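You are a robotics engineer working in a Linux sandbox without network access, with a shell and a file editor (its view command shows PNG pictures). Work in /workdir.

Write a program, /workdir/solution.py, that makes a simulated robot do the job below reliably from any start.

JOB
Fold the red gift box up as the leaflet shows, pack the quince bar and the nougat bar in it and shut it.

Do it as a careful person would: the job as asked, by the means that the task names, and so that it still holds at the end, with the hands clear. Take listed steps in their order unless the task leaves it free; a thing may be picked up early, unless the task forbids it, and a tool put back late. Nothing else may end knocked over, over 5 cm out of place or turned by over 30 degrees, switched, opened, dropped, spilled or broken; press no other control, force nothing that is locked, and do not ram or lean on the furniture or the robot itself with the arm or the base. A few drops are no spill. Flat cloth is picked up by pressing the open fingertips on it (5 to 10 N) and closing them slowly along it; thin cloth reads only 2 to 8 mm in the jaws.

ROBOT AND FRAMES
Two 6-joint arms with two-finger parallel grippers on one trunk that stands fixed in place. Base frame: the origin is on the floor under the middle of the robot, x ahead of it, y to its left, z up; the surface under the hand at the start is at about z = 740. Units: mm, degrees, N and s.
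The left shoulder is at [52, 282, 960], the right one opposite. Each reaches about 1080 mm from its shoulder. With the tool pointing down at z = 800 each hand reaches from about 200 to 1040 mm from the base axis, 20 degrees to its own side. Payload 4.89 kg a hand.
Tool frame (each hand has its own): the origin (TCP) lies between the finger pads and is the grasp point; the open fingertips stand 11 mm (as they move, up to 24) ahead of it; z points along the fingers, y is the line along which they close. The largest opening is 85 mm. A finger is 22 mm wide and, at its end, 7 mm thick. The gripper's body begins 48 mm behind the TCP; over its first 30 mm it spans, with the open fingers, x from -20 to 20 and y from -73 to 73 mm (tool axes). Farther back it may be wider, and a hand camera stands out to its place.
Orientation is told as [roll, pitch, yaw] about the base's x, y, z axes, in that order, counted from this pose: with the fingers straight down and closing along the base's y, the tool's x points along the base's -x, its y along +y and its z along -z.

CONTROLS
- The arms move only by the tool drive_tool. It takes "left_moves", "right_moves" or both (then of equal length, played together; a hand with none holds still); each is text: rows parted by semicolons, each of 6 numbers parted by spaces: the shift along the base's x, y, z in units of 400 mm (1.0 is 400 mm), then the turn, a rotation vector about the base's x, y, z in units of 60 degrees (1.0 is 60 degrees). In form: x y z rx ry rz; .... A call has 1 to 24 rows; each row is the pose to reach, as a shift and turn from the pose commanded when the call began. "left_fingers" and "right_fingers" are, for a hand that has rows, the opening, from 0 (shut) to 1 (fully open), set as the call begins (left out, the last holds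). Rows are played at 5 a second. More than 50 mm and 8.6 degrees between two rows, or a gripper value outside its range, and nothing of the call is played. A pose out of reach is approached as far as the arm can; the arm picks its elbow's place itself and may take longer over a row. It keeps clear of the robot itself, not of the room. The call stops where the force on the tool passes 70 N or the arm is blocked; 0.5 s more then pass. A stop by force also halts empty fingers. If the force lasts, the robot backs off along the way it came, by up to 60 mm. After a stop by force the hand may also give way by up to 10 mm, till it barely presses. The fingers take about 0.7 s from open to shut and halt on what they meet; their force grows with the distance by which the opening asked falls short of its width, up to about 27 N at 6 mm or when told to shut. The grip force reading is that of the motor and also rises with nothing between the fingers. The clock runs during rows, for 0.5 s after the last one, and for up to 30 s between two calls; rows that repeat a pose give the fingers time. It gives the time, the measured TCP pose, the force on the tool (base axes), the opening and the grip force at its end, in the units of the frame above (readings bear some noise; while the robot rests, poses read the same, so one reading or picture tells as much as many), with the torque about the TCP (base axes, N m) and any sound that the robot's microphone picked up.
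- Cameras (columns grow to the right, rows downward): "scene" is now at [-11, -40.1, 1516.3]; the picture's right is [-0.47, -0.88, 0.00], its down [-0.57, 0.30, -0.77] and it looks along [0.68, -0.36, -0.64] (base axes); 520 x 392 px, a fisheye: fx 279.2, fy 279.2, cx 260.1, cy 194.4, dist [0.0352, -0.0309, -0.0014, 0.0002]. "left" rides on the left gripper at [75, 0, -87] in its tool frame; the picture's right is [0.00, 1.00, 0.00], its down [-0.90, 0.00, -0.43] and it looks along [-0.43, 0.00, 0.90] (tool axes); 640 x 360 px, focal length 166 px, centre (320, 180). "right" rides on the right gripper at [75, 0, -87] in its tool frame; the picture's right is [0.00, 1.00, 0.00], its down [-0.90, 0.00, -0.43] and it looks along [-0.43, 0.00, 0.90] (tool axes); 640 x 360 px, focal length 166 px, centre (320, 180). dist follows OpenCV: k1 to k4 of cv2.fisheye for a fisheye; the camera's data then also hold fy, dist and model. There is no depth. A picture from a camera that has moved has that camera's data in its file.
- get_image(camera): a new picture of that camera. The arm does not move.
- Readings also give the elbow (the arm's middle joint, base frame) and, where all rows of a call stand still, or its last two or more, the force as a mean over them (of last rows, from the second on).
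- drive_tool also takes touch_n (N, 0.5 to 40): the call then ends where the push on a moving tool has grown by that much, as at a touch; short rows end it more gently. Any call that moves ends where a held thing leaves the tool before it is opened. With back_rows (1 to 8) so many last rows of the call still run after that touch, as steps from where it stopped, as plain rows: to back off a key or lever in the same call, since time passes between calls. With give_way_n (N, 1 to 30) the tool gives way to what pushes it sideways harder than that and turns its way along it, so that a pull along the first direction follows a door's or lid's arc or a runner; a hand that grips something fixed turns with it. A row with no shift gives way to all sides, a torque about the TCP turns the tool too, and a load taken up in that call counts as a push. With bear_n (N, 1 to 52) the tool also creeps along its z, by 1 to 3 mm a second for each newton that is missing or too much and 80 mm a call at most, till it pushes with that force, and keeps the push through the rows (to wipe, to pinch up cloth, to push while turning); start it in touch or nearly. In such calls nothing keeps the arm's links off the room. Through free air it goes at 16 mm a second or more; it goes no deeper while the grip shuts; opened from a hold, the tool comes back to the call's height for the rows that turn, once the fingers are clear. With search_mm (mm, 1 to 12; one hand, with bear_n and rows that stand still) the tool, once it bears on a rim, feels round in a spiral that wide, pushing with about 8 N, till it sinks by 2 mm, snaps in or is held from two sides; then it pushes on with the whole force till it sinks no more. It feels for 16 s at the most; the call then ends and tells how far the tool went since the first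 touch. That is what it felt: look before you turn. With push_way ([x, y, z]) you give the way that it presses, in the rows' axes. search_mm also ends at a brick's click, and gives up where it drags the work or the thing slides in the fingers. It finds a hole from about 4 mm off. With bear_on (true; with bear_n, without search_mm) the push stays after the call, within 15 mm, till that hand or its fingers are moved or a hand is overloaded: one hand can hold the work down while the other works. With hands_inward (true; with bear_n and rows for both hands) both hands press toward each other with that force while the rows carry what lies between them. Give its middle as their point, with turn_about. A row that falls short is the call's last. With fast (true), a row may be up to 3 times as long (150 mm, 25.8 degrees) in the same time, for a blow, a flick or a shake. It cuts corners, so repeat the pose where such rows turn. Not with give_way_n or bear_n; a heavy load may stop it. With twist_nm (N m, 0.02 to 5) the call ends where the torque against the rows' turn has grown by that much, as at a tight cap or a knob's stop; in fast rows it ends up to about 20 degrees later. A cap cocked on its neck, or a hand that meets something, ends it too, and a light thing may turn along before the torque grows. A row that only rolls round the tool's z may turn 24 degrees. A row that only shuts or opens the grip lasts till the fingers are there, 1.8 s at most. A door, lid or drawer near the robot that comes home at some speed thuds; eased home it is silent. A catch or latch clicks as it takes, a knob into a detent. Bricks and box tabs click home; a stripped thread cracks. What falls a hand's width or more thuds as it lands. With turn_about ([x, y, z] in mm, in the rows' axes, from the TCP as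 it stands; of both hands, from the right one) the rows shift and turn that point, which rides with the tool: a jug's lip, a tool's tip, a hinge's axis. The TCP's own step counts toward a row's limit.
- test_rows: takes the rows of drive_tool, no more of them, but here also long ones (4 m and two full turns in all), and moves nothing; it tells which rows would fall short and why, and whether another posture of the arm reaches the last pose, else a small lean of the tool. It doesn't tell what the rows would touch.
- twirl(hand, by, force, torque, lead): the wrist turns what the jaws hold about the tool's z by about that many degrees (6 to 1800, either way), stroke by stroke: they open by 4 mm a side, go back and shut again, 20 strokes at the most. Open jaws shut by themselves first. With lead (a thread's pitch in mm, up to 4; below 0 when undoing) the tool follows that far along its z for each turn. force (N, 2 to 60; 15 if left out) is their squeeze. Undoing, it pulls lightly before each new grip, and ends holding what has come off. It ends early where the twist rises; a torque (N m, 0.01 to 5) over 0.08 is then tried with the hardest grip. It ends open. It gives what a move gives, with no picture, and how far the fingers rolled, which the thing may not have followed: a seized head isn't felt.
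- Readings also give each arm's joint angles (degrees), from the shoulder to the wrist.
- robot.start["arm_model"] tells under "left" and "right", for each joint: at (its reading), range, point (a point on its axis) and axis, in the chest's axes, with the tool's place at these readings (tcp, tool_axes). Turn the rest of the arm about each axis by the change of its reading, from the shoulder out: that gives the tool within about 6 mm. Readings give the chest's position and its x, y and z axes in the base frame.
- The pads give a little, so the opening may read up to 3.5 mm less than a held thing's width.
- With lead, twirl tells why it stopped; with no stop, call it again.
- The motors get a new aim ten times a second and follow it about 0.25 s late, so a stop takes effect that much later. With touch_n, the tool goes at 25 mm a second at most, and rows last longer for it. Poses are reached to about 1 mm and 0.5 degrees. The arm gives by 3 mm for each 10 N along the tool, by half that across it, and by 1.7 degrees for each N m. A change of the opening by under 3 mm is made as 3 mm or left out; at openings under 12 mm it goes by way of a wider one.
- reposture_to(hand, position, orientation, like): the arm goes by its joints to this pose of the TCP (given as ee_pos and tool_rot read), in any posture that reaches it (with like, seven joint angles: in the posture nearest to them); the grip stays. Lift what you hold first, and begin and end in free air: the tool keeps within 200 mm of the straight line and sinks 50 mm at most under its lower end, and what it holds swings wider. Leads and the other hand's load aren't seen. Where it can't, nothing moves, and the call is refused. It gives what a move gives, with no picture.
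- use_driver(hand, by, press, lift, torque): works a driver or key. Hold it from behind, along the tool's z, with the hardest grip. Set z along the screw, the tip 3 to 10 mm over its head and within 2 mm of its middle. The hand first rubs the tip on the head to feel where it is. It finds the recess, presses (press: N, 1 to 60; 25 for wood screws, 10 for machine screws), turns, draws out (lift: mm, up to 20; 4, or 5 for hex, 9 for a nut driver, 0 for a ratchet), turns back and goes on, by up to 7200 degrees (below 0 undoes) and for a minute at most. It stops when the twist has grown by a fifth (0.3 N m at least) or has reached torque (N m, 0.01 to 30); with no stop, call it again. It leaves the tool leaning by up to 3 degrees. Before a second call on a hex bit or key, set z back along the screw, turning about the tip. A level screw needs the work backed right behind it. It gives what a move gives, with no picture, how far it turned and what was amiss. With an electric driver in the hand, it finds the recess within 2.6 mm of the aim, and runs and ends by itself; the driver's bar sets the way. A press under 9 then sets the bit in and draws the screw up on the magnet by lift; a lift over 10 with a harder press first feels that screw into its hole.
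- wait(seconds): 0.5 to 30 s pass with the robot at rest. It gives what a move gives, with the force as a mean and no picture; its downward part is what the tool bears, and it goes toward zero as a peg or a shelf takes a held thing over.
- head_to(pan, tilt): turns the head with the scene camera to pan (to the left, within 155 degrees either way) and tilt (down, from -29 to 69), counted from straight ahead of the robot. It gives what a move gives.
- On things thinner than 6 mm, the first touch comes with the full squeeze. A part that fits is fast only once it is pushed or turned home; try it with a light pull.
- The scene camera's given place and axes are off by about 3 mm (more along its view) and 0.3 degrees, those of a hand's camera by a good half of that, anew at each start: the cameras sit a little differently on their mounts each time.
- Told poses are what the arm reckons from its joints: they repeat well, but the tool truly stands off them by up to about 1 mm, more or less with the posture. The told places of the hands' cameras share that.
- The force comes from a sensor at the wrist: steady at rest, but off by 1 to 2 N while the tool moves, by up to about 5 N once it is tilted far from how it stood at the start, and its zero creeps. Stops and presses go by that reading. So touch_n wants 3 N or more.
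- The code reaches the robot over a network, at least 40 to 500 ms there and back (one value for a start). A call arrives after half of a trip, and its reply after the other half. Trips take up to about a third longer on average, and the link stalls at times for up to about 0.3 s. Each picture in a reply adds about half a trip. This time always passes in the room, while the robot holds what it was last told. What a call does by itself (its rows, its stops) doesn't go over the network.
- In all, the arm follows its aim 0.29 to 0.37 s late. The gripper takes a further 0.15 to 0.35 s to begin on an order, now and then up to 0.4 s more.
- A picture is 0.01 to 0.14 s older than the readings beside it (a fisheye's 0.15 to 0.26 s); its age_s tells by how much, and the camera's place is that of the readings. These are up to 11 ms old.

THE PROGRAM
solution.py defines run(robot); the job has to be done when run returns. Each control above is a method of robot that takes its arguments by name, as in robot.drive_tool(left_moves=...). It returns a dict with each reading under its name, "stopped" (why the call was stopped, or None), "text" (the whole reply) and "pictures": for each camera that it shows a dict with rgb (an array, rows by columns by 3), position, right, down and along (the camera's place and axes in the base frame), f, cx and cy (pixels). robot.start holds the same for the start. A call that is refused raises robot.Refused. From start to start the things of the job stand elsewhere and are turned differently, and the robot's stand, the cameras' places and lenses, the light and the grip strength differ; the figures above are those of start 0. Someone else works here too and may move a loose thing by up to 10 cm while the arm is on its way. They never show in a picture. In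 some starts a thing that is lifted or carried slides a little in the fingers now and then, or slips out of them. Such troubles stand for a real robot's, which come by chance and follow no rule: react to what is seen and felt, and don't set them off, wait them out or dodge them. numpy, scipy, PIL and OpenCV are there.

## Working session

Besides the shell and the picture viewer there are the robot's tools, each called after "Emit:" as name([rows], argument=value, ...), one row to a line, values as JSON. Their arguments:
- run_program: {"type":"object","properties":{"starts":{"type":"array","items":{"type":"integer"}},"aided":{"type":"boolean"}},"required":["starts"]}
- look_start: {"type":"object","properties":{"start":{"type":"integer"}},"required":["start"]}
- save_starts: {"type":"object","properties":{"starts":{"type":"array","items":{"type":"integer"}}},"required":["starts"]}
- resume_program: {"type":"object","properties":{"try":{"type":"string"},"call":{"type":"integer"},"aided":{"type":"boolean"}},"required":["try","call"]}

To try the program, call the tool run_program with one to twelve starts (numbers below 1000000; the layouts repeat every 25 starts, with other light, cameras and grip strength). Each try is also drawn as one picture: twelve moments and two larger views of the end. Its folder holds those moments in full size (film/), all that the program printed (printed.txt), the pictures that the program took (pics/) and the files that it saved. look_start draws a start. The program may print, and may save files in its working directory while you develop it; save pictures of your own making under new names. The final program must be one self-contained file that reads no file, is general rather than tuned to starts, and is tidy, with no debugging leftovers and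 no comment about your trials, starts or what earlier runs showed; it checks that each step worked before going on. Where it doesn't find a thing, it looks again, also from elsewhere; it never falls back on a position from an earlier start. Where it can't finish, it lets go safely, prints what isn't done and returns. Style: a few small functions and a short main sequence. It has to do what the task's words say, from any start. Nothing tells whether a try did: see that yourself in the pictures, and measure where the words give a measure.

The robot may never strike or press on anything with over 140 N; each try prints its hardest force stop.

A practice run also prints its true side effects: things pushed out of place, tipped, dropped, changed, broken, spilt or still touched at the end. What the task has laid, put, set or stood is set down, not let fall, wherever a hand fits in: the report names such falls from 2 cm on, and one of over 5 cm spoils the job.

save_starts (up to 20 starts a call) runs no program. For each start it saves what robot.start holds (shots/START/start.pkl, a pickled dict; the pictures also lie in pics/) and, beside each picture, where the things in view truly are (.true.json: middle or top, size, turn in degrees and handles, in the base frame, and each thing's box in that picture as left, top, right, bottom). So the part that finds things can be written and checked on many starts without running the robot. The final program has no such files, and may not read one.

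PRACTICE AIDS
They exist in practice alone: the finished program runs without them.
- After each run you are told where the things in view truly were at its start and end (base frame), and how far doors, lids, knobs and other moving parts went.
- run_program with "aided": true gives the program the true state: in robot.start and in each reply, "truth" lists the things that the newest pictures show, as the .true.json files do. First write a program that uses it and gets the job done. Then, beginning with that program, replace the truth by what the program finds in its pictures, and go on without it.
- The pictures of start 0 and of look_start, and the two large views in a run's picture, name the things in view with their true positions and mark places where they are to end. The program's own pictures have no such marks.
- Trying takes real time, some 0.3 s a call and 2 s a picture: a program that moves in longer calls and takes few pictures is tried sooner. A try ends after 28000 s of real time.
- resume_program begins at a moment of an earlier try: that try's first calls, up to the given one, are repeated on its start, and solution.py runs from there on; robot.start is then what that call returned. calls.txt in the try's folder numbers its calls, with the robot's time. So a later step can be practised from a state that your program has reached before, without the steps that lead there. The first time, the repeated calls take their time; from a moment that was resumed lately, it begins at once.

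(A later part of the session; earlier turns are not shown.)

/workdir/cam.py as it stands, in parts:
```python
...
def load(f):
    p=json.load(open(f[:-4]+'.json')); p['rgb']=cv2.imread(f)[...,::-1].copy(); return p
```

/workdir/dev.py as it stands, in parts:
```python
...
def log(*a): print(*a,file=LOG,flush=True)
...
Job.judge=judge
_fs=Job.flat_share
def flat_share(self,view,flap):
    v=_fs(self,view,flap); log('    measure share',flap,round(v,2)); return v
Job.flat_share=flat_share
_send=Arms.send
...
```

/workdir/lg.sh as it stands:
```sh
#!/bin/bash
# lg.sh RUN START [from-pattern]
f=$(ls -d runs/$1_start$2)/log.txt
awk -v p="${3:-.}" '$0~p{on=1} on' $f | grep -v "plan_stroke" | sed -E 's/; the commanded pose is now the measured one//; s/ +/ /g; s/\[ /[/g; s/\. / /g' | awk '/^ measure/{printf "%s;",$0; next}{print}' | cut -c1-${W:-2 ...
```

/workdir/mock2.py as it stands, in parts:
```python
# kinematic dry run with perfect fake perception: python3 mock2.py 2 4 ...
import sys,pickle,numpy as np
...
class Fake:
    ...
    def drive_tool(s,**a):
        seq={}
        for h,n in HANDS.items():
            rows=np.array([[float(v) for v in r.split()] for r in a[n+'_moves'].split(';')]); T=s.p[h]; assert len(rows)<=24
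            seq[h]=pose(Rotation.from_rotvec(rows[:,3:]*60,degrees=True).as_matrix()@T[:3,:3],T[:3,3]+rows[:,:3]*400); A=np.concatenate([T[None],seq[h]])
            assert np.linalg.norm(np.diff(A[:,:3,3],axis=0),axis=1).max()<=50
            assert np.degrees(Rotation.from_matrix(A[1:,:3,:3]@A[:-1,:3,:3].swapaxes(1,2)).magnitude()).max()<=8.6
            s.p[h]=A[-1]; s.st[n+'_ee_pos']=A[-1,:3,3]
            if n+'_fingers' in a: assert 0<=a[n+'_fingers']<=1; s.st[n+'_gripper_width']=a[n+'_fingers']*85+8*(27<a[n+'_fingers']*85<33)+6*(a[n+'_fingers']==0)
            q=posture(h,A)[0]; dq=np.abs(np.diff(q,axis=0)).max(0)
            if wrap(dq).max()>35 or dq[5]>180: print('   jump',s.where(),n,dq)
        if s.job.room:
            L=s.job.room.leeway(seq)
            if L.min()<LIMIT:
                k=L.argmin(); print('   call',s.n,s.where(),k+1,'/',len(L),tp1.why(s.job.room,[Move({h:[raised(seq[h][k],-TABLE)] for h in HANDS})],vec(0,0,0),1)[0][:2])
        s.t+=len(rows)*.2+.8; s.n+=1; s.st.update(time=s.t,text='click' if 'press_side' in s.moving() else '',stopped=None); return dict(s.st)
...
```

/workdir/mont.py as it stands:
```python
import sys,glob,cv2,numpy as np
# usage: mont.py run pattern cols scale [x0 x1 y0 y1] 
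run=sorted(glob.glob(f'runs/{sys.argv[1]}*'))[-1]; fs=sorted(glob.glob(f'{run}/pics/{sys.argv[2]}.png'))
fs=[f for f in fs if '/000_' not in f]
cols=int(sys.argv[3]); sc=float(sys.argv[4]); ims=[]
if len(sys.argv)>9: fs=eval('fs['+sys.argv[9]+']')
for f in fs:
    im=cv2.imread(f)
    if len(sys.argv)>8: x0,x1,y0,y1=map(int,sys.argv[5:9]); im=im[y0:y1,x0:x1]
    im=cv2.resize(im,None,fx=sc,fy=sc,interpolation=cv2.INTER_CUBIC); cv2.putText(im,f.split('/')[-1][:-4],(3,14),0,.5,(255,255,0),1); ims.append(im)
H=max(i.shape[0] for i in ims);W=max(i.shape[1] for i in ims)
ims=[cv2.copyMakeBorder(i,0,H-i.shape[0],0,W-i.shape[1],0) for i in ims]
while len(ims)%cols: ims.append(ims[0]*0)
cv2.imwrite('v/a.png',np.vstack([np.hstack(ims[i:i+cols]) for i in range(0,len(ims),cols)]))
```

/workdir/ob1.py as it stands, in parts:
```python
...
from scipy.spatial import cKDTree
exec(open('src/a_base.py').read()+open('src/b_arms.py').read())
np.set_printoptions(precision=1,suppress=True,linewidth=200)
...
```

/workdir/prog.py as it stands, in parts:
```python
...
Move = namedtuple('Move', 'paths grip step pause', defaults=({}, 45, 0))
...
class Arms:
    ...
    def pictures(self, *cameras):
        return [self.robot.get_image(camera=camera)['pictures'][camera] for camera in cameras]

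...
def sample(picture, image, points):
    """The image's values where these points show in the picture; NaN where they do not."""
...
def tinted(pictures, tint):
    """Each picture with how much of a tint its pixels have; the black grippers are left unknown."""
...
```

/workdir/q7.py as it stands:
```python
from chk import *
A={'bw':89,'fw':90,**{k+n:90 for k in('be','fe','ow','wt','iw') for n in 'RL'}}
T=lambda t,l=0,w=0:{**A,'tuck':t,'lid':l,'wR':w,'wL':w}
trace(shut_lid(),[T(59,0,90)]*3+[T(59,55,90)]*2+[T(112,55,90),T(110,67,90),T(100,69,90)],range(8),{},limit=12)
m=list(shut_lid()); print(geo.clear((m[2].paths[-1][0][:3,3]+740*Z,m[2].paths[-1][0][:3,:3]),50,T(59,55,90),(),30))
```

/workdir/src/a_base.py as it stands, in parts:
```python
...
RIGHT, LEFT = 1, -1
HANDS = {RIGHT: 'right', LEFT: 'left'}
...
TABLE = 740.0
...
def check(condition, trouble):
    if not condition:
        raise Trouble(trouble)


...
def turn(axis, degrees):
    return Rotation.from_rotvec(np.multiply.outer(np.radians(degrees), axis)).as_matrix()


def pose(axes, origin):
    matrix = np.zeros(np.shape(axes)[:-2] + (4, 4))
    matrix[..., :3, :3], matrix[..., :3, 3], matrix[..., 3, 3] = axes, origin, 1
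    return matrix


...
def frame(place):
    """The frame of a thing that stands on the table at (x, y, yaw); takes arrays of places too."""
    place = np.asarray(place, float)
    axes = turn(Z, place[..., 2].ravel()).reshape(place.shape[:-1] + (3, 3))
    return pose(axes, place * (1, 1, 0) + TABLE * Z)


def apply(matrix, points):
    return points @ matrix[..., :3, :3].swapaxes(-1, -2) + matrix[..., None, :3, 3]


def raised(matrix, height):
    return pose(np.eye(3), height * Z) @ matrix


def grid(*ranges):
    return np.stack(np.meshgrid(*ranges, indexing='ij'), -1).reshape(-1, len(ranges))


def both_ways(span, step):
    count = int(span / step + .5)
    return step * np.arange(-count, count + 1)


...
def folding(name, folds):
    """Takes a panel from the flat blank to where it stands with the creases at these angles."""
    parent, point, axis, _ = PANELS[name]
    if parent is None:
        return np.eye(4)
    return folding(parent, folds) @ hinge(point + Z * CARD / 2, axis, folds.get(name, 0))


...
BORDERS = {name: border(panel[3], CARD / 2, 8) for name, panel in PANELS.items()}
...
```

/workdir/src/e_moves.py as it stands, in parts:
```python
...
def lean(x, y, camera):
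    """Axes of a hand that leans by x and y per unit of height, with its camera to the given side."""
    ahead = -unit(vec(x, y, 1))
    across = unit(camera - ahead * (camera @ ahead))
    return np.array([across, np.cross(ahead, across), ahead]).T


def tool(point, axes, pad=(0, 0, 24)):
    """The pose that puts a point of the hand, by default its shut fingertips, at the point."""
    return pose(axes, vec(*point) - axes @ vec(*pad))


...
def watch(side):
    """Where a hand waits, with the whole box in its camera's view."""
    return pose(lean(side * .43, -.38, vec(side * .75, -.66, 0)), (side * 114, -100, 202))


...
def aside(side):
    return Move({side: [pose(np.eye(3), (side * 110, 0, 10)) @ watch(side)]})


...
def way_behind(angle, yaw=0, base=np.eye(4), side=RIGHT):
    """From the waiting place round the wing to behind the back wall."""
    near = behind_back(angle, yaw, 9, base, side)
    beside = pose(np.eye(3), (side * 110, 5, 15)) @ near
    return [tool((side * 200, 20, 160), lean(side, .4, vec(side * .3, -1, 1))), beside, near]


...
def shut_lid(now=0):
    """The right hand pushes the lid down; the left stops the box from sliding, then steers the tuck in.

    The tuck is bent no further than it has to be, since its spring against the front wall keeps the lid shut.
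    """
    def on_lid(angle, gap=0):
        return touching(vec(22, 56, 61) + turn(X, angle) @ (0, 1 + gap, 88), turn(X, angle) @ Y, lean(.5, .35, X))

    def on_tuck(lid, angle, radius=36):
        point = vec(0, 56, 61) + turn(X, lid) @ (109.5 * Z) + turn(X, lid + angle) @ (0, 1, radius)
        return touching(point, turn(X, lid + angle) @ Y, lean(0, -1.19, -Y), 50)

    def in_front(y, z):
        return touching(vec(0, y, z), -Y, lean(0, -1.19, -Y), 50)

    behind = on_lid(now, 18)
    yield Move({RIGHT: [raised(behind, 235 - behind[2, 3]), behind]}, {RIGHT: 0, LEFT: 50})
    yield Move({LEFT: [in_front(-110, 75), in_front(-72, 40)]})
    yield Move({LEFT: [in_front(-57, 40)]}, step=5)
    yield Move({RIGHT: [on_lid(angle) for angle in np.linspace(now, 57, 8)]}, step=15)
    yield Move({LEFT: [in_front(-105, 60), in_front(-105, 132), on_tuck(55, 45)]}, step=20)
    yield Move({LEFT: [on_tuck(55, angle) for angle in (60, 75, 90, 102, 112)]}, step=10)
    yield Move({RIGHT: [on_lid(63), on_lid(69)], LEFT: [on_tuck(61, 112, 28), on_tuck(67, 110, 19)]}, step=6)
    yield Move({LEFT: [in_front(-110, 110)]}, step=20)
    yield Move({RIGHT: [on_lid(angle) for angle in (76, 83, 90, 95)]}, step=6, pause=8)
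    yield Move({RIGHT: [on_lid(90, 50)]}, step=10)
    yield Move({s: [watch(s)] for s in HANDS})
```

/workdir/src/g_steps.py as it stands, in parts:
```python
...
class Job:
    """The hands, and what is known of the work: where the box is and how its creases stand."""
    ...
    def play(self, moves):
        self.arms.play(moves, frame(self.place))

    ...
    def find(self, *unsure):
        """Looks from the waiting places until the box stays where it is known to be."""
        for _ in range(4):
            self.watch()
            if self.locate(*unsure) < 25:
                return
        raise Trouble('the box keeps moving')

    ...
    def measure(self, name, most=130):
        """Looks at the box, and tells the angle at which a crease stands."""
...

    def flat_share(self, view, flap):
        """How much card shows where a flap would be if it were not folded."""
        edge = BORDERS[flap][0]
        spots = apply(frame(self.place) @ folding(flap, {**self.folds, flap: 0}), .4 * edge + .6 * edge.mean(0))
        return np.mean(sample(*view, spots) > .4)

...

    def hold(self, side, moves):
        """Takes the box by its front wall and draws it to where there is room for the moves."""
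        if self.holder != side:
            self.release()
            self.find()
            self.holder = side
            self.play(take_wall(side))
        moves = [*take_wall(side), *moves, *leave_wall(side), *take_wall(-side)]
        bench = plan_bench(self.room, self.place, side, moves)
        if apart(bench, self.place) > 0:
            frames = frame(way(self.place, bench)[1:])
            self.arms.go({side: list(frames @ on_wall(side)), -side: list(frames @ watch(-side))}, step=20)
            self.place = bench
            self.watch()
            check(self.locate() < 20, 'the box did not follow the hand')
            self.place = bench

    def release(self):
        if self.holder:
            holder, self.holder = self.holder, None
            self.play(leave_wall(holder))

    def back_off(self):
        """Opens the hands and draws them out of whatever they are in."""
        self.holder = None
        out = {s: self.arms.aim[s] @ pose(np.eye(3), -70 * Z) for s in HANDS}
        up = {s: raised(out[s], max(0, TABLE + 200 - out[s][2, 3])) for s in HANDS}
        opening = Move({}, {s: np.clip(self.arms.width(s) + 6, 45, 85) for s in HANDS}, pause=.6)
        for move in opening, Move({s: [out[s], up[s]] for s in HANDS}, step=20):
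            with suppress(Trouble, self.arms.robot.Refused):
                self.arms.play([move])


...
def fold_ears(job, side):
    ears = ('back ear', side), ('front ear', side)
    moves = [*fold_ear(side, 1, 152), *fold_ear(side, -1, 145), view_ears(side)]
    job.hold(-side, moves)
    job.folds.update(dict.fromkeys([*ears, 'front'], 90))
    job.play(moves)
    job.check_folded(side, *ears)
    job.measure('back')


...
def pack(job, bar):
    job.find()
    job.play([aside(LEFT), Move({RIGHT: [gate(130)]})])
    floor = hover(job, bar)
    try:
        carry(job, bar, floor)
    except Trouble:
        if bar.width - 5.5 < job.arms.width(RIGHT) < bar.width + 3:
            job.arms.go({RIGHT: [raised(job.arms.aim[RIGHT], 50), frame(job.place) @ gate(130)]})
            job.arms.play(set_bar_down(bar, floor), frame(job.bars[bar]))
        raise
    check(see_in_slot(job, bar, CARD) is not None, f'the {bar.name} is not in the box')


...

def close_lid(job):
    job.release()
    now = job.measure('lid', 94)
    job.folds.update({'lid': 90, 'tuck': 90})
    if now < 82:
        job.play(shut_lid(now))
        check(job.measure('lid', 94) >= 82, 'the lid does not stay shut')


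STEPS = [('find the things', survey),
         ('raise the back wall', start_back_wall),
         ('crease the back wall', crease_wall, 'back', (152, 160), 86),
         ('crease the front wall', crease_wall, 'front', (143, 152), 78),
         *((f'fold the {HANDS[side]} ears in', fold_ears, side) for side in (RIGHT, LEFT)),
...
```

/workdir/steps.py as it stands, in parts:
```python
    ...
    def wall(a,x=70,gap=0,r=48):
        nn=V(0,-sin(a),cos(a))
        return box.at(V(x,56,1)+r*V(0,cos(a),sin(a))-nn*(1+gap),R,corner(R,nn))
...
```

```bash
cd /workdir && python3 - <<'EOF'
p='src/e_moves.py'; s=open(p).read()
s=s.replace("turn(X, angle) @ Y, lean(.5, .35, X))","turn(X, angle) @ Y, lean(.5, .2, X))")
s=s.replace('''    behind = on_lid(now, 18)
    yield Move({RIGHT: [raised(behind, 235 - behind[2, 3]), behind]}, {RIGHT: 0, LEFT: 50})
''','''    behind = on_lid(now, 16)
    yield Move({RIGHT: [tool((140, -20, 170), behind[:3, :3]), shifted(behind, 100 * X), behind]}, {RIGHT: 0, LEFT: 50})
''')
s=s.replace("pose(np.eye(3), (side * 110, 0, 10)) @ watch(side)","shifted(watch(side), (side * 110, 0, 10))").replace("pose(np.eye(3), (side * 110, 5, 15)) @ near","shifted(near, (side * 110, 5, 15))")
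open(p,'w').write(s)
p='src/a_base.py'; s=open(p).read()
s=s.replace('''def raised(matrix, height):
    return pose(np.eye(3), height * Z) @ matrix''','''def shifted(matrix, shift):
    return pose(np.eye(3), shift) @ matrix''')
open(p,'w').write(s)
p='src/g_steps.py'; s=open(p).read()
s=s.replace("raised(out[s], max(0, TABLE + 200 - out[s][2, 3]))","shifted(out[s], max(0, TABLE + 200 - out[s][2, 3]) * Z)").replace("raised(job.arms.aim[RIGHT], 50)","shifted(job.arms.aim[RIGHT], 50 * Z)")
a=s.index('    def flat_share'); b=s.index('    def hold')
s=s[:a]+'''    def card_share(self, side, spots):
        """At what share of these spots a hand's camera sees card."""
        view, = tinted(self.arms.pictures(HANDS[side]), red)
        return np.mean(sample(*view, apply(frame(self.place), spots)) > .4)

    def check_folded(self, side, flap):
        """Checks that nothing shows where the flap would be if it were not folded."""
        edge = BORDERS[flap][0]
        spots = apply(folding(flap, {**self.folds, flap: 0}), .4 * edge + .6 * edge.mean(0))
        check(self.card_share(side, spots) < .8, 'a flap still stands out')

'''+s[b:]
s=s.replace('''    job.check_folded(side, *ears)
''','''    for ear in ears:
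        job.check_folded(side, ear)
''')
a=s.index('def close_lid'); b=s.index('STEPS = ')
s=s[:a]+'''def close_lid(job):
    job.release()
    job.folds['tuck'] = 62
    now = job.measure('lid', 76)
    job.folds.update({'lid': 90, 'tuck': 90})
    job.play(shut_lid(now))
    job.find()
    for side in HANDS:
        over_far_rim = grid([-side * 80], both_ways(45, 5), [75])
        check(job.card_share(side, over_far_rim) < .15, 'the lid does not stay shut')


'''+s[b:]
open(p,'w').write(s)
s=open('dev.py').read()
s=s.replace('''_fs=Job.flat_share
def flat_share(self,view,flap):
    v=_fs(self,view,flap); log('    measure share',flap,round(v,2)); return v
Job.flat_share=flat_share''','''_fs=Job.card_share
def card_share(self,*a):
    v=_fs(self,*a); log('    measure share',round(v,2)); return v
Job.card_share=card_share''')
open('dev.py','w').write(s)
s=open('mock2.py').read().replace('flat_share','card_share').replace('raised(seq[h][k],-TABLE)','shifted(seq[h][k],-TABLE*Z)'); open('mock2.py','w').write(s)
EOF
grep -n "raised(" src/*.py; python3 q7.py 2>&1 | head -1 | cut -c1-150; ./build.sh "
VERBOSE=True
def run(robot):
    job=resumed(Counting(robot),'031_start33',12)
    job.holder=LEFT; job.place=pickle.load(open('/workdir/runs/031_start33/state_13.pkl','rb'))['place']; job.folds['wing',RIGHT]=92
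    job.hold(LEFT,[*leave_wall(LEFT),*shut_lid()])
    carry_out(job,*STEPS[-1]); robot.wait(seconds=30)
"
```

```text
  move 0 right 14/17 lid:f+ 12, wR:f+ 12 | 15/17 lid:f+ 11 | 16/17 lid:f+ 11 | 17/17 lid:f+ 11
1218 prog.py
```

Emit:
resume_program(try="runs/031_start33", call=312, aided=true)

```text
start 33: the program ran to its end; ended at 825 s after 123 calls; force stops 0; side effects: none; picture: runs/035_start33/film.png
truly, at the start (base frame, mm): red gift box middle [692.0, 79.0, 741.0], turned -53.0 degrees; quince bar middle [536.0, -91.0, 757.0], turned 37.0 degrees; red gift box inside top [696.0, 82.0, 742.0], turned -53.0 degrees; nougat bar middle [489.0, -21.0, 756.0], turned 30.0 degrees; red gift box left lid wing middle [768.0, 267.0, 741.0], turned to 0.0 degrees (shut 90.0, open 0.0); red gift box left back ear middle [693.0, 221.0, 741.0], turned to 0.0 degrees (shut 90.0, open 0.0); red gift box left inner wall middle [582.0, 228.0, 741.0], turned to -0.0 degrees (shut 90.0, open 0.0); red gift box left wall top middle [601.0, 202.0, 741.0], turned to -0.0 degrees (shut 90.0, open 0.0); red gift box left outer wall middle [620.0, 176.0, 741.0], turned to -0.0 degrees (shut 90.0, open 0.0); red gift box right front ear middle [692.0, -62.0, 741.0], turned to -0.0 degrees (shut 90.0, open 0.0); red gift box lid middle [830.0, 181.0, 741.0], turned to 0.0 degrees (shut 90.0, open 0.0); red gift box back wall middle [762.0, 131.0, 741.0], turned to -0.0 degrees (shut 90.0, open 0.0); red gift box tuck flap middle [895.0, 230.0, 741.0], turned to -0.0 degrees (shut 90.0, open 0.0); sweets board middle [512.0, -56.0, 744.0], turned 34.0 degrees; red gift box right inner wall middle [803.0, -69.0, 741.0], turned to 0.0 degrees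 (shut 90.0, open 0.0); red gift box right wall top middle [784.0, -44.0, 741.0], turned to 0.0 degrees (shut 90.0, open 0.0)
truly, at the end (base frame, mm): red gift box middle [794.0, 168.0, 741.0], turned -108.0 degrees; quince bar middle [805.0, 193.0, 751.0], turned -19.0 degrees; red gift box inside top [797.0, 167.0, 742.0], turned -108.0 degrees; nougat bar middle [788.0, 138.0, 750.0], turned -18.0 degrees; red gift box tuck flap middle [733.0, 187.0, 854.0], turned to 46.0 degrees (shut 90.0, open 0.0); red gift box right lid wing middle [764.0, 91.0, 813.0], turned to 90.8 degrees (shut 90.0, open 0.0); red gift box left lid wing middle [814.0, 248.0, 813.0], turned to 88.8 degrees (shut 90.0, open 0.0); red gift box right wall top middle [767.0, 83.0, 801.0], turned to 89.6 degrees (shut 90.0, open 0.0); red gift box left wall top middle [821.0, 252.0, 801.0], turned to 89.5 degrees (shut 90.0, open 0.0); red gift box lid middle [802.0, 165.0, 831.0], turned to 55.9 degrees (shut 90.0, open 0.0); red gift box right outer wall middle [766.0, 81.0, 771.0], turned to 89.6 degrees (shut 90.0, open 0.0); red gift box left outer wall middle [821.0, 255.0, 771.0], turned to 89.6 degrees (shut 90.0, open 0.0); red gift box front wall middle [741.0, 185.0, 771.0], turned to 90.9 degrees (shut 90.0, open 0.0); sweets board middle [512.0, -56.0, 744.0], turned 34.0 degrees; red gift box back wall middle [846.0, 151.0, 771.0], turned to 91.2 degrees (shut 90.0, open 0.0)
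truly, parts that move: red gift box left lid wing turns from 90 (shut) to 0 (open) degrees: 0 at the start, 0 to 172 on the way, 88.8 at the end; red gift box left back ear turns from 90 (shut) to 0 (open) degrees: 0 at the start, -7.8 to 163.5 on the way, 89.5 at the end; red gift box left inner wall turns from 90 (shut) to 0 (open) degrees: -0 at the start, -0 to 107.6 on the way, 90.1 at the end; red gift box left wall top turns from 90 (shut) to 0 (open) degrees: -0 at the start, -0 to 97.8 on the way, 89.5 at the end; red gift box left outer wall turns from 90 (shut) to 0 (open) degrees: -0 at the start, -0 to 90.4 on the way, 89.6 at the end; red gift box right front ear turns from 90 (shut) to 0 (open) degrees: -0 at the start, -11.7 to 165.9 on the way, 89.5 at the end; red gift box lid turns from 90 (shut) to 0 (open) degrees: 0 at the start, -2.9 to 87.9 on the way, 55.9 at the end; red gift box back wall turns from 90 (shut) to 0 (open) degrees: -0 at the start, -1.5 to 146.2 on the way, 91.2 at the end
Trying to shut the lid: the lid does not stay shut.
Trying to shut the lid: the lid does not stay shut.
Trying to shut the lid: the lid does not stay shut.
Trying to shut the lid: the lid does not stay shut.
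Trying to shut the lid: the lid does not stay shut.
```

```bash
cd /workdir && grep -v '^   \. .*[0-9] $' runs/035_start33/log.txt | cut -c1-130 | sed -E 's/ +/ /g' | head -24; for s in 29 26 30 31; do echo == $s; W=140 ./lg.sh 031 $s | awk '/^#3/{exit}{print}' | head -32; done
```

```text
 plan_bench [ 713.6 191.9 -105.1] 25
#14 shut the lid call 0
 . t577 L [ 0. -0. -1.] 44.7 R [ 0. 1. -0.] 54.9 bw=90 fw=90 lbe=90 lfe=90 liw=90 llw=86 low=90 lwt=90 l=-3 rfe=90 riw=90 rwt=9
 . t579 L [ 1. -2. -1.] 44.7 R [ 0. 0. -0.] 54.9 rlw=91 row=90 tf=59
 t581 at [ 719. 193. -106.] moved 6 q0.37 err [-0.7 2.7 0.1] bw=90 fw=90 lfe=90 liw=90 llw=86 low=90 lwt=90 rfe=90 riw=90 rlw=
 measure ('lid', -4)
 . t594 L [ 1. -2. 0.] 50.1 R [ 0. -1. 1.] 0.0 bw=91 fw=91 llw=88 l=54
 . t599 L [ 1. -1. 2.] 50.1 R [-1. -1. 1.] 0.0 l=58 tf=84
 . t600 L [ 2. -1. 0.] 50.1 R [ 0. -2. 2.] 0.0 l=70 tf=59
 . t606 L [ 2. -2. 0.] 50.1 R [-0. -2. 15.] 0.0 l=88 tf=38
 . t615 L [ 2. -2. 0.] 50.1 R [-1. -2. 0.] 0.0 l=61 tf=46
 . t617 L [ 2. -2. -1.] 50.1 R [1. 0. 1.] 0.0 l=56
 t618 at [ 732. 188. -107.] moved 14 q0.28 err [0.3 2.2 0.2] bw=91 fw=91 liw=90 llw=88 low=90 lwt=90 l=56 rlw=91 row=90 rwt=90 t
 measure share 0.84
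TROUBLE Trouble('the lid does not stay shut') call 24
#14 shut the lid call 26
 t625 at [ 732. 188. -106.] moved 1 q0.27 err [0.4 2.2 0.6] bw=91 fw=91 llw=88 low=90 lwt=90 l=56 rlw=91 row=90 rwt=90 tf=46
 measure ('lid', 56)
 . t642 L [ 1. -0. 1.] 50.1 R [-1. -1. 1.] 0.0 l=63 tf=74
 . t644 L [ 2. -2. 1.] 50.1 R [-0. -1. 1.] 0.0 l=71 tf=59
 . t650 L [ 2. -2. -0.] 50.1 R [-1. -2. 14.] 0.0 l=88 tf=39
 . t654 L [ 2. -2. -0.] 50.1 R [-1. -2. 14.] 0.0 llw=89 tf=38
 . t658 L [ 2. -2. 0.] 50.1 R [-0. -1. 0.] 0.0 l=62 tf=46
 . t661 L [ 1. -2. -1.] 50.1 R [ 0. -0. 0.] 0.0 l=56
== 29
#0 find the things call 0
#1 raise the back wall call 3
 t19 at [801 239 -172.] moved 2 q0.28 err [0.4 -0.3 -0.4] 
 plan_station [736.7 299.3 -135 ]
 t25 at [799 241 -172.] moved 3 q0.22 err [1.6 -2.3 0.3] 
 t41 at [752 267 -149.] moved 15 q0.28 err [0.5 -0 0.4] 
 t47 at [753 266 -149.] moved 2 q0.23 err [-0.1 1.2 -0.3] 
 t60 at [742 296 -137.] moved 10 q0.28 err [0.2 -0.7 0.1] 
 t66 at [744 295 -138.] moved 2 q0.23 err [0.1 0.9 -0.3] 
 t80 at [739 298 -136.] moved 3 q0.29 err [0.3 -0.3 0.1] 
 >> 118.5 stopped in row 2 (left hand): the held thing left the tool
 t128 at [735 304 -134.] moved 8 q0.24 err [-1.1 -1 -0 ] 
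 measure ('back', 54);#2 crease the back wall call 57
 t131 at [735 305 -135.] moved 1 q0.27 err [-1.4 -0.8 -0.2] 
 measure ('back', 54); >> 136.1 left hand out of reach, approached as far as the arm can: row 8 (row 8: the arm would meet the other arm; sh
TROUBLE Trouble('a pose was out of reach') call 62
#2 crease the back wall call 64
 t143 at [735 305 -135.] moved 0 q0.14 err [-1.6 -1.2 -0.1] 
 measure ('back', 54); >> 148.1 left hand out of reach, approached as far as the arm can: row 8 (row 8: the arm would meet the other arm; sh
TROUBLE Trouble('a pose was out of reach') call 69
#2 crease the back wall call 71
 t155 at [736 305 -135.] moved 0 q0.14 err [-1.7 -0.8 -0.1] 
 measure ('back', 54); >> 160.0 left hand out of reach, approached as far as the arm can: row 8 (row 8: the arm would meet the other arm; sh
TROUBLE Trouble('a pose was out of reach') call 76
#2 crease the back wall call 78
 t167 at [736 305 -135.] moved 0 q0.14 err [-1.7 -0.7 -0.1] 
 measure ('back', 54); >> 171.8 left hand out of reach, approached as far as the arm can: row 8 (row 8: the arm would meet the other arm; sh
TROUBLE Trouble('a pose was out of reach') call 83
#2 crease the back wall call 85
 t179 at [736 305 -135.] moved 0 q0.14 err [-1.8 -0.8 -0.1] 
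 measure ('back', 54); >> 183.8 left hand out of reach, approached as far as the arm can: row 8 (row 8: the arm would meet the other arm; sh
TROUBLE Trouble('a pose was out of reach') call 90
== 26
#0 find the things call 0
#1 raise the back wall call 3
 t18 at [733 123 -25.] moved 5 q0.38 err [2.3 0.3 0.1] 
 plan_station [662.8 222.6 -135.3]
 t28 at [731 123 -25.] moved 3 q0.27 err [0.1 -1.2 -0.1] 
 >> 41.4 right hand out of reach, approached as far as the arm can: row 3 (row 3: the arm would meet the other arm; short by 14.0 mm and 0.0
 >> 43.7 left hand out of reach, approached as far as the arm can: row 8 (row 8: the arm would meet the other arm; short by 8.0 mm and 4.0 d
TROUBLE Trouble('a pose was out of reach') call 17
#1 raise the back wall call 19
 t50 at [683 28 -62.] moved 20 q0.38 err [1.6 0.2 -0.5] 
 plan_station [667.6 226.4 -135.3]
 t56 at [692 26 -61.] moved 9 q0.17 err [2.7 1.7 0.2] 
 >> 60.4 stopped in row 3 (right hand): the force on the tool passed its limit at 93 N (the readings are from after the stop)
TROUBLE Trouble('stopped in row 3 (right hand): the force on the tool passed its limit at 93 N (the readings are from after the stop)') call
 >> 64.0 right hand out of reach, approached as far as the arm can: row 2 (row 2: the arm would meet the other arm; short by 5.0 mm and 0.0 
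#1 raise the back wall call 28
 t66 at [689 35 -61.] moved 9 q0.35 err [2.5 1.8 -0.6] 
 plan_station [664.8 223.3 -135.3]
 >> 71.7 stopped in row 10 (left hand): the force on the tool passed its limit at 94 N (the readings are from after the stop)
TROUBLE Trouble('stopped in row 10 (left hand): the force on the tool passed its limit at 94 N (the readings are from after the stop)') call
#1 raise the back wall call 34
 t79 at [709 45 -61.] moved 23 q0.40 err [1.3 1.8 -0.2] 
 plan_station [665.5 224.4 -135.4]
 t85 at [710 46 -61.] moved 2 q0.24 err [1 3.2 0.4] 
 t99 at [693 136 -98.] moved 11 q0.38 err [0.2 2.4 -0.1] 
 t103 at [694 136 -98.] moved 1 q0.24 err [0 3.2 0.1] 
 t118 at [668 212 -132.] moved 16 q0.36 err [0.2 2.8 -0.1] 
 t123 at [667 212 -132.] moved 1 q0.25 err [0.7 1.7 0.1] 
 t136 at [666 220 -135.] moved 5 q0.37 err [-1.2 2.8 -0.3] 
 t142 at [664 220 -135.] moved 2 q0.25 err [0.1 1.5 0.1] 
 t155 at [666 220 -135.] moved 5 q0.37 err [-1.3 2.8 -0.3] 
 >> 191.6 stopped in row 2 (left hand): the held thing left the tool
== 30
#0 find the things call 0
#1 raise the back wall call 3
 t19 at [775 216 -46.] moved 9 q0.37 err [-0 -0 0.2] 
 plan_station [660.4 125.9 -89.8]
 t25 at [774 216 -46.] moved 1 q0.27 err [-0.7 -0.7 -0.1] 
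 t40 at [663 191 -73.] moved 11 q0.32 err [-0.7 -0.3 -0 ] 
 t46 at [662 189 -73.] moved 1 q0.26 err [0.3 -1 -0.1] 
 t59 at [661 188 -74.] moved 12 q0.32 err [-1.3 -1.3 -0 ] 
 t64 at [661 186 -74.] moved 2 q0.25 err [0.1 -1.9 -0.1] 
 t77 at [662 185 -74.] moved 12 q0.33 err [-0.6 -0.2 -0 ] 
 t82 at [661 183 -74.] moved 2 q0.25 err [0.6 -1.5 -0 ] 
 t95 at [661 184 -75.] moved 11 q0.32 err [-0.8 -0.5 -0.1] 
 t101 at [661 183 -75.] moved 1 q0.25 err [0 -1 -0.2] 
 t113 at [661 183 -75.] moved 11 q0.33 err [-0.9 -0.4 -0 ] 
 t119 at [661 182 -75.] moved 1 q0.25 err [0.1 -1.1 -0.2] 
 t131 at [661 183 -75.] moved 12 q0.32 err [-1.3 -0.5 -0.2] 
 t137 at [661 181 -75.] moved 2 q0.24 err [0.5 -1 -0.2] 
 t150 at [662 182 -75.] moved 11 q0.32 err [-0 -0.5 -0 ] 
 t155 at [661 181 -75.] moved 1 q0.25 err [0.6 -0.9 -0.1] 
 t168 at [662 182 -75.] moved 11 q0.32 err [-0.9 -0.1 -0 ] 
 t173 at [661 181 -75.] moved 1 q0.25 err [-0.5 -0.6 -0.2] 
 t186 at [661 182 -75.] moved 11 q0.32 err [-1.4 -1.2 -0.1] 
TROUBLE Trouble('the blank does not follow the fingers') call 105
#1 raise the back wall call 107
 t193 at [661 182 -75.] moved 0 q0.32 err [-1.6 -1.2 -0.1] 
 plan_station [659.5 128.3 -90 ]
 t198 at [661 181 -75.] moved 2 q0.26 err [-0.4 -2 -0.1] 
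 t211 at [660 139 -90.] moved 11 q0.31 err [-0.2 -0.8 -0 ] 
 >> 247.0 stopped in row 2 (left hand): the held thing left the tool
 t256 at [653 137 -91.] moved 8 q0.26 err [2.8 -1.2 -0.3] 
 measure ('back', 52);#2 crease the back wall call 139
 t259 at [653 137 -91.] moved 0 q0.27 err [2.9 -1.1 -0.4] 
== 31
#0 find the things call 0
#1 raise the back wall call 3
 t18 at [679 -28 -64.] moved 6 q0.40 err [-2.2 -0.7 0 ] 
 plan_station [693.1 112.7 -135 ]
 t25 at [680 -29 -64.] moved 2 q0.24 err [-1.1 -1.1 -0.4] 
 t41 at [684 99 -129.] moved 25 q0.38 err [0.7 -2.2 0.2] 
 t48 at [685 99 -130.] moved 2 q0.26 err [-0.2 -1.1 -0.3] 
 t62 at [684 107 -132.] moved 14 q0.38 err [0.3 -2.3 0.1] 
 t68 at [685 107 -132.] moved 2 q0.25 err [-0.4 -1.6 -0.4] 
 t83 at [682 106 -132.] moved 15 q0.38 err [0.3 -2.4 0.2] 
 t89 at [683 107 -133.] moved 2 q0.25 err [-0.9 -1.6 -0.3] 
 t104 at [682 106 -132.] moved 15 q0.38 err [0.4 -2.7 0.3] 
 t110 at [684 107 -133.] moved 3 q0.25 err [-0.9 -1.4 -0.2] 
 t124 at [683 108 -132.] moved 14 q0.38 err [-0.3 -2.1 0.2] 
 t130 at [684 107 -132.] moved 1 q0.26 err [-0.5 -0.7 -0 ] 
 t145 at [683 108 -132.] moved 13 q0.38 err [-0.7 -2.2 0 ] 
 t151 at [684 107 -133.] moved 2 q0.25 err [-0.5 -0.8 -0.4] 
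 t165 at [682 107 -132.] moved 14 q0.38 err [0.2 -2.3 0.1] 
 t171 at [684 108 -133.] moved 2 q0.25 err [-1.1 -1.5 -0.5] 
 t186 at [683 108 -132.] moved 14 q0.38 err [-0.3 -2.1 0.1] 
 t192 at [684 108 -133.] moved 2 q0.25 err [-1 -1.2 -0.3] 
 t207 at [683 108 -132.] moved 14 q0.38 err [-0.2 -2.2 0.1] 
TROUBLE Trouble('the blank does not follow the fingers') call 105
#1 raise the back wall call 107
 t215 at [682 107 -132.] moved 1 q0.39 err [0.4 -2.4 0.1] 
 plan_station [695.2 116.6 -135 ]
 t221 at [683 108 -133.] moved 2 q0.25 err [-0.7 -1.5 -0.3] 
 t235 at [682 108 -132.] moved 18 q0.38 err [0.9 -2.3 0.2] 
 t242 at [684 108 -133.] moved 3 q0.25 err [-0.8 -1 -0.3] 
 t257 at [682 108 -132.] moved 18 q0.38 err [0.8 -2.3 0.2] 
 t263 at [684 108 -133.] moved 2 q0.25 err [-0.6 -0.9 -0.3] 
 t278 at [682 108 -132.] moved 18 q0.38 err [0.6 -2 0.2] 
```

```bash
cd /workdir
W=190 ./lg.sh 031 28 '^#4' | head -14; echo; W=170 ./lg.sh 031 31 '^#6' | awk '/^#8/{exit}{print}' | sed -E 's/(lbe|lfe|rbe|rfe|fw)=[89][0-9] ?//g'; echo; W=170 ./lg.sh 031 32 '^#7' | awk '/^#8/{exit}{print}' | sed -E 's/(lbe|lfe|rbe|rfe|fw|liw|low|lwt)=[89][0-9] ?//g'
```

```text
#4 fold the right ears in call 79
 t199 at [682 169 -136.] moved 1 q0.48 err [1.6 1.5 0.1] 
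 plan_bench [706.9 143.9 -135.9] 41
 t211 at [708 142 -136.] moved 2 q0.26 err [2.2 2 0.4] bw=84 fw=90 lbe=-7
 measure share ('back ear', 1) 0.08; measure share ('front ear', 1) 0.0; measure ('back', 76); t238 held q0.21 err [1.6 0.1 0.1] bw=76 fw=90 lbe=-7 rbe=88 rfe=89
#5 fold the left ears in call 102
 t245 at [708 142 -136.] moved 3 q0.36 err [2.2 2.7 0.2] fw=88 rbe=88 rfe=89
 plan_bench [683.3 116.6 -115.8] 28
 t258 at [697 114 -120.] moved 19 q0.10 err [-1.7 12.4 -4.2] bw=76 fw=89 rbe=88 rfe=89 row=7
 >> 276.6 stopped in row 15 (left hand): the force on the tool passed its limit at 71 N (the readings are from after the stop)
TROUBLE Trouble('stopped in row 15 (left hand): the force on the tool passed its limit at 71 N (the readings are from after the stop)') call 120
#5 fold the left ears in call 122
 t284 at [645 -3 -84.] moved 158 q0.21 err [4.3 1.9 0 ] bw=76 fw=88 lbe=-3 liw=48 low=-11 lwt=12 rbe=87 rfe=88
 t288 at [646 2 -85.] moved 6 q0.22 err [-1.1 3 -0.6] fw=88 liw=48 low=-11 lwt=12 rbe=87 rfe=88 row=3

#6 lock the left side wall call 484
 plan_bench [731.7 87.9 -73.6] 49
 t986 at [732 86 -73.] moved 3 q0.20 err [0.1 -1.2 0.8] 
 measure ('back', 78); t991 held q0.17 err [-2.2 -0.7 0.4] 
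 measure ('back', 88); t1010 held q0.18 err [-2.2 -0.7 0.4] bw=87 
TROUBLE Trouble('the tabs of a side wall did not click home') call 524
#6 lock the left side wall call 526
 t1063 at [733 87 -74.] moved 2 q0.41 err [-0.6 0 0.3] liw=105 low=90 lwt=73 
 plan_bench [732.8 86.6 -73.7] 47
 measure ('back', 86); t1074 held q0.23 err [-0.9 -0.9 0.3] bw=85 liw=105 low=90 lwt=73 
 measure ('back', 92); t1090 held q0.22 err [-0.9 -0.9 0.3] bw=91 liw=104 low=90 lwt=73 
 measure (('outer', -1), 90) (('inner', -1), 180); t1090 held q0.22 err [-0.9 -0.9 0.3] 
 >> 1112.4 heard: click, click
#7 lock the right side wall call 554
 t1121 at [733 86 -74.] moved 1 q0.40 err [-0.4 -0.5 0.2] liw=90 low=90 lwt=90 
 plan_bench [733.4 86.3 -123.8] 39
 >> 1133.3 stopped in row 8 (left hand): the force on the tool passed its limit at 70 N (the readings are from after the stop)
TROUBLE Trouble('stopped in row 8 (left hand): the force on the tool passed its limit at 70 N (the readings are from after the stop)') call 563
#7 lock the right side wall call 565
 t1142 at [733 86 -108.] moved 102 q0.36 err [-0.2 -1 -0.8] liw=90 lwt=90 
 t1147 at [735 87 -108.] moved 2 q0.42 err [-1.4 0.4 -0.7] liw=90 low=90 lwt=90 
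 plan_bench [709.8 62.2 -117.7] 28
 t1160 at [711 63 -118.] moved 1 q0.29 err [-2.6 0.3 0.4] bw=91 liw=90 low=90 lwt=90 
 measure ('back', 92); t1164 held q0.27 err [-1.4 0.1 0.3] 
 >> 1194.2 heard: click, click

#7 lock the right side wall call 164
 t325 at [761 123 -67.] moved 2 q0.36 err [-0.9 -1.6 -0.1] 
 plan_bench [786.1 148.2 -117.1] 29
 t336 at [790 149 -118.] moved 4 q0.29 err [-2.2 3 -0.6] bw=87 
 measure ('back', 88); t340 held q0.23 err [-0.2 0 -0.1] 
TROUBLE Trouble('the tabs of a side wall did not click home') call 205
#7 lock the right side wall call 207
 t386 at [787 150 -118.] moved 4 q0.41 err [-1.6 -1 -1.2] bw=87 riw=104 row=90 rwt=74
 plan_bench [786.8 149.9 -118.2] 29
 measure ('back', 86); t394 held q0.30 err [-2.9 -0.7 -0.2] bw=87 riw=104 row=90 rwt=73
 measure ('back', 90); t409 held q0.29 err [-2.1 -0.2 -0.2] bw=91 riw=104 row=90 rwt=73
 measure (('outer', 1), 90) (('inner', 1), 180); t409 held q0.29 err [-2.1 -0.2 -0.2] 
TROUBLE Trouble('the tabs of a side wall did not click home') call 243
#7 lock the right side wall call 245
 t447 at [786 149 -120.] moved 4 q0.37 err [-1.8 -0.1 -1.5] bw=91 riw=105 row=90 rwt=73
 plan_bench [785.8 148.7 -119.5] 29
 measure ('back', 90); t457 held q0.30 err [-2.7 -0.7 0.5] bw=91 riw=105 row=90 rwt=73
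 measure (('outer', 1), 90) (('inner', 1), 180); t457 held q0.30 err [-2.7 -0.7 0.5] 
 >> 475.1 heard: click, click
```

```bash
cd /workdir && sed -n '175,206p' runs/031_start32/calls.txt | awk '{printf "%s:%s%s ", $1,$2,substr($4,1,1)}'; echo; ls runs/031_start28/pics | awk -F_ '$1>100 && $1<135' | grep png | tr '\n' ' '; sed -n '103,121p' runs/031_start28/calls.txt | awk '{printf "%s:%s%s ", $1,$2,substr($4,1,1)}'; echo; sed -n '555,565p' runs/031_start31/calls.txt | awk '{printf "%s:%s%s ", $1,$2,substr($4,1,1)}'; python3 mont.py 031_start28 '1[123]*[tf]t' 2 0.7 0 640 0 360 '2:6'; ls runs/031_start28/film
```

```text
175:336.8g 176:336.9g 177:337.0g 178:340.0d 179:340.0g 180:340.1g 181:340.3g 182:342.7d 183:343.8d 184:346.3d 185:347.6d 186:349.5d 187:350.9d 188:352.2d 189:353.3d 190:355.6d 191:357.3d 192:360.1d 193:361.1d 194:362.8d 195:363.7d 196:365.8d 197:367.1d 198:368.4d 199:369.2d 200:371.5d 201:372.8d 202:374.1d 203:375.0d 204:377.4d 205:378.9d 206:381.0d 
101_scene.png 103_left.png 104_right.png 105_scene.png 111_left.png 112_right.png 113_scene.png 122_right.png 125_left.png 126_right.png 127_scene.png 131_left.png 132_right.png 133_scene.png 103:241.0d 104:243.5d 105:245.3d 106:245.5g 107:245.8g 108:246.0g 109:250.5d 110:252.9d 111:257.1d 112:258.4d 113:258.5g 114:258.8g 115:259.1g 116:264.2d 117:268.5d 118:271.1d 119:273.1d 120:276.6d 121:278.9d 
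555:1116.0d 556:1118.5d 557:1121.2d 558:1121.4g 559:1121.8g 560:1122.2g 561:1127.5d 562:1129.8d 563:1133.3d 564:1135.6d 565:1138.3d 00_0s.png
01_41s.png
02_97s.png
03_136s.png
04_196s.png
05_238s.png
06_321s.png
07_380s.png
08_429s.png
09_485s.png
10_539s.png
11_569s.png
```

View /workdir/v/a.png

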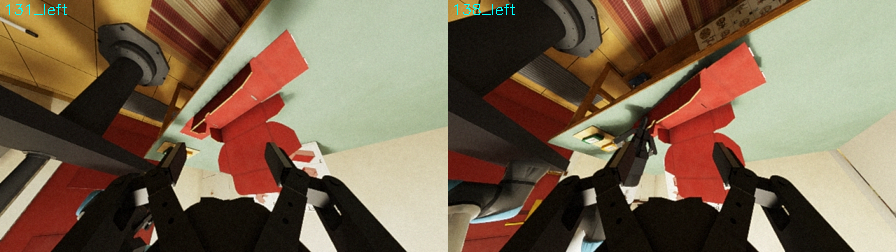

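```bash
cd /workdir && ls runs/031_start28/pics | awk -F_ '$1>=135 && $1<160' | grep png | tr '\n' ' '; python3 - <<'EOF'
import cv2,numpy as np,glob
d='runs/031_start28/pics/'
a=cv2.imread(d+'139_right.png'); b=cv2.imread(d+'140_scene.png')[90:330,100:420]
b=cv2.resize(b,(480,360),interpolation=cv2.INTER_CUBIC)
cv2.imwrite('v/a.png',np.hstack([a,b]))
import pickle
L=pickle.load(open('runs/031_start28/looks.pkl','rb'))
for l in L:
    if 244<l[0]<260: print(l[0],{k:(v.get('centre'),v.get('now')) for k,v in l[3].items() if k in('red gift box','front wall','back wall','right outer wall','left outer wall','right inner wall','left inner wall','sweets board')})
EOF
```

```text
138_left.png 139_right.png 140_scene.png 150_left.png 151_right.png 152_scene.png 154_left.png 155_right.png 156_scene.png 245.3 {'red gift box': ([708.0, 145.0, 741.0], None), 'front wall': ([668.0, 186.0, 771.0], 87.6), 'right outer wall': ([621.0, 60.0, 741.0], 0.0), 'left outer wall': ([795.0, 229.0, 741.0], 0.0)}
258.4 {'red gift box': ([685.0, 118.0, 757.0], None), 'front wall': ([632.0, 139.0, 787.0], 89.2), 'right outer wall': ([632.0, 10.0, 743.0], 6.9), 'back wall': ([740.0, 86.0, 785.0], 75.5), 'right inner wall': ([605.0, -48.0, 742.0], 1.2), 'left outer wall': ([737.0, 226.0, 775.0], 0.1)}
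```

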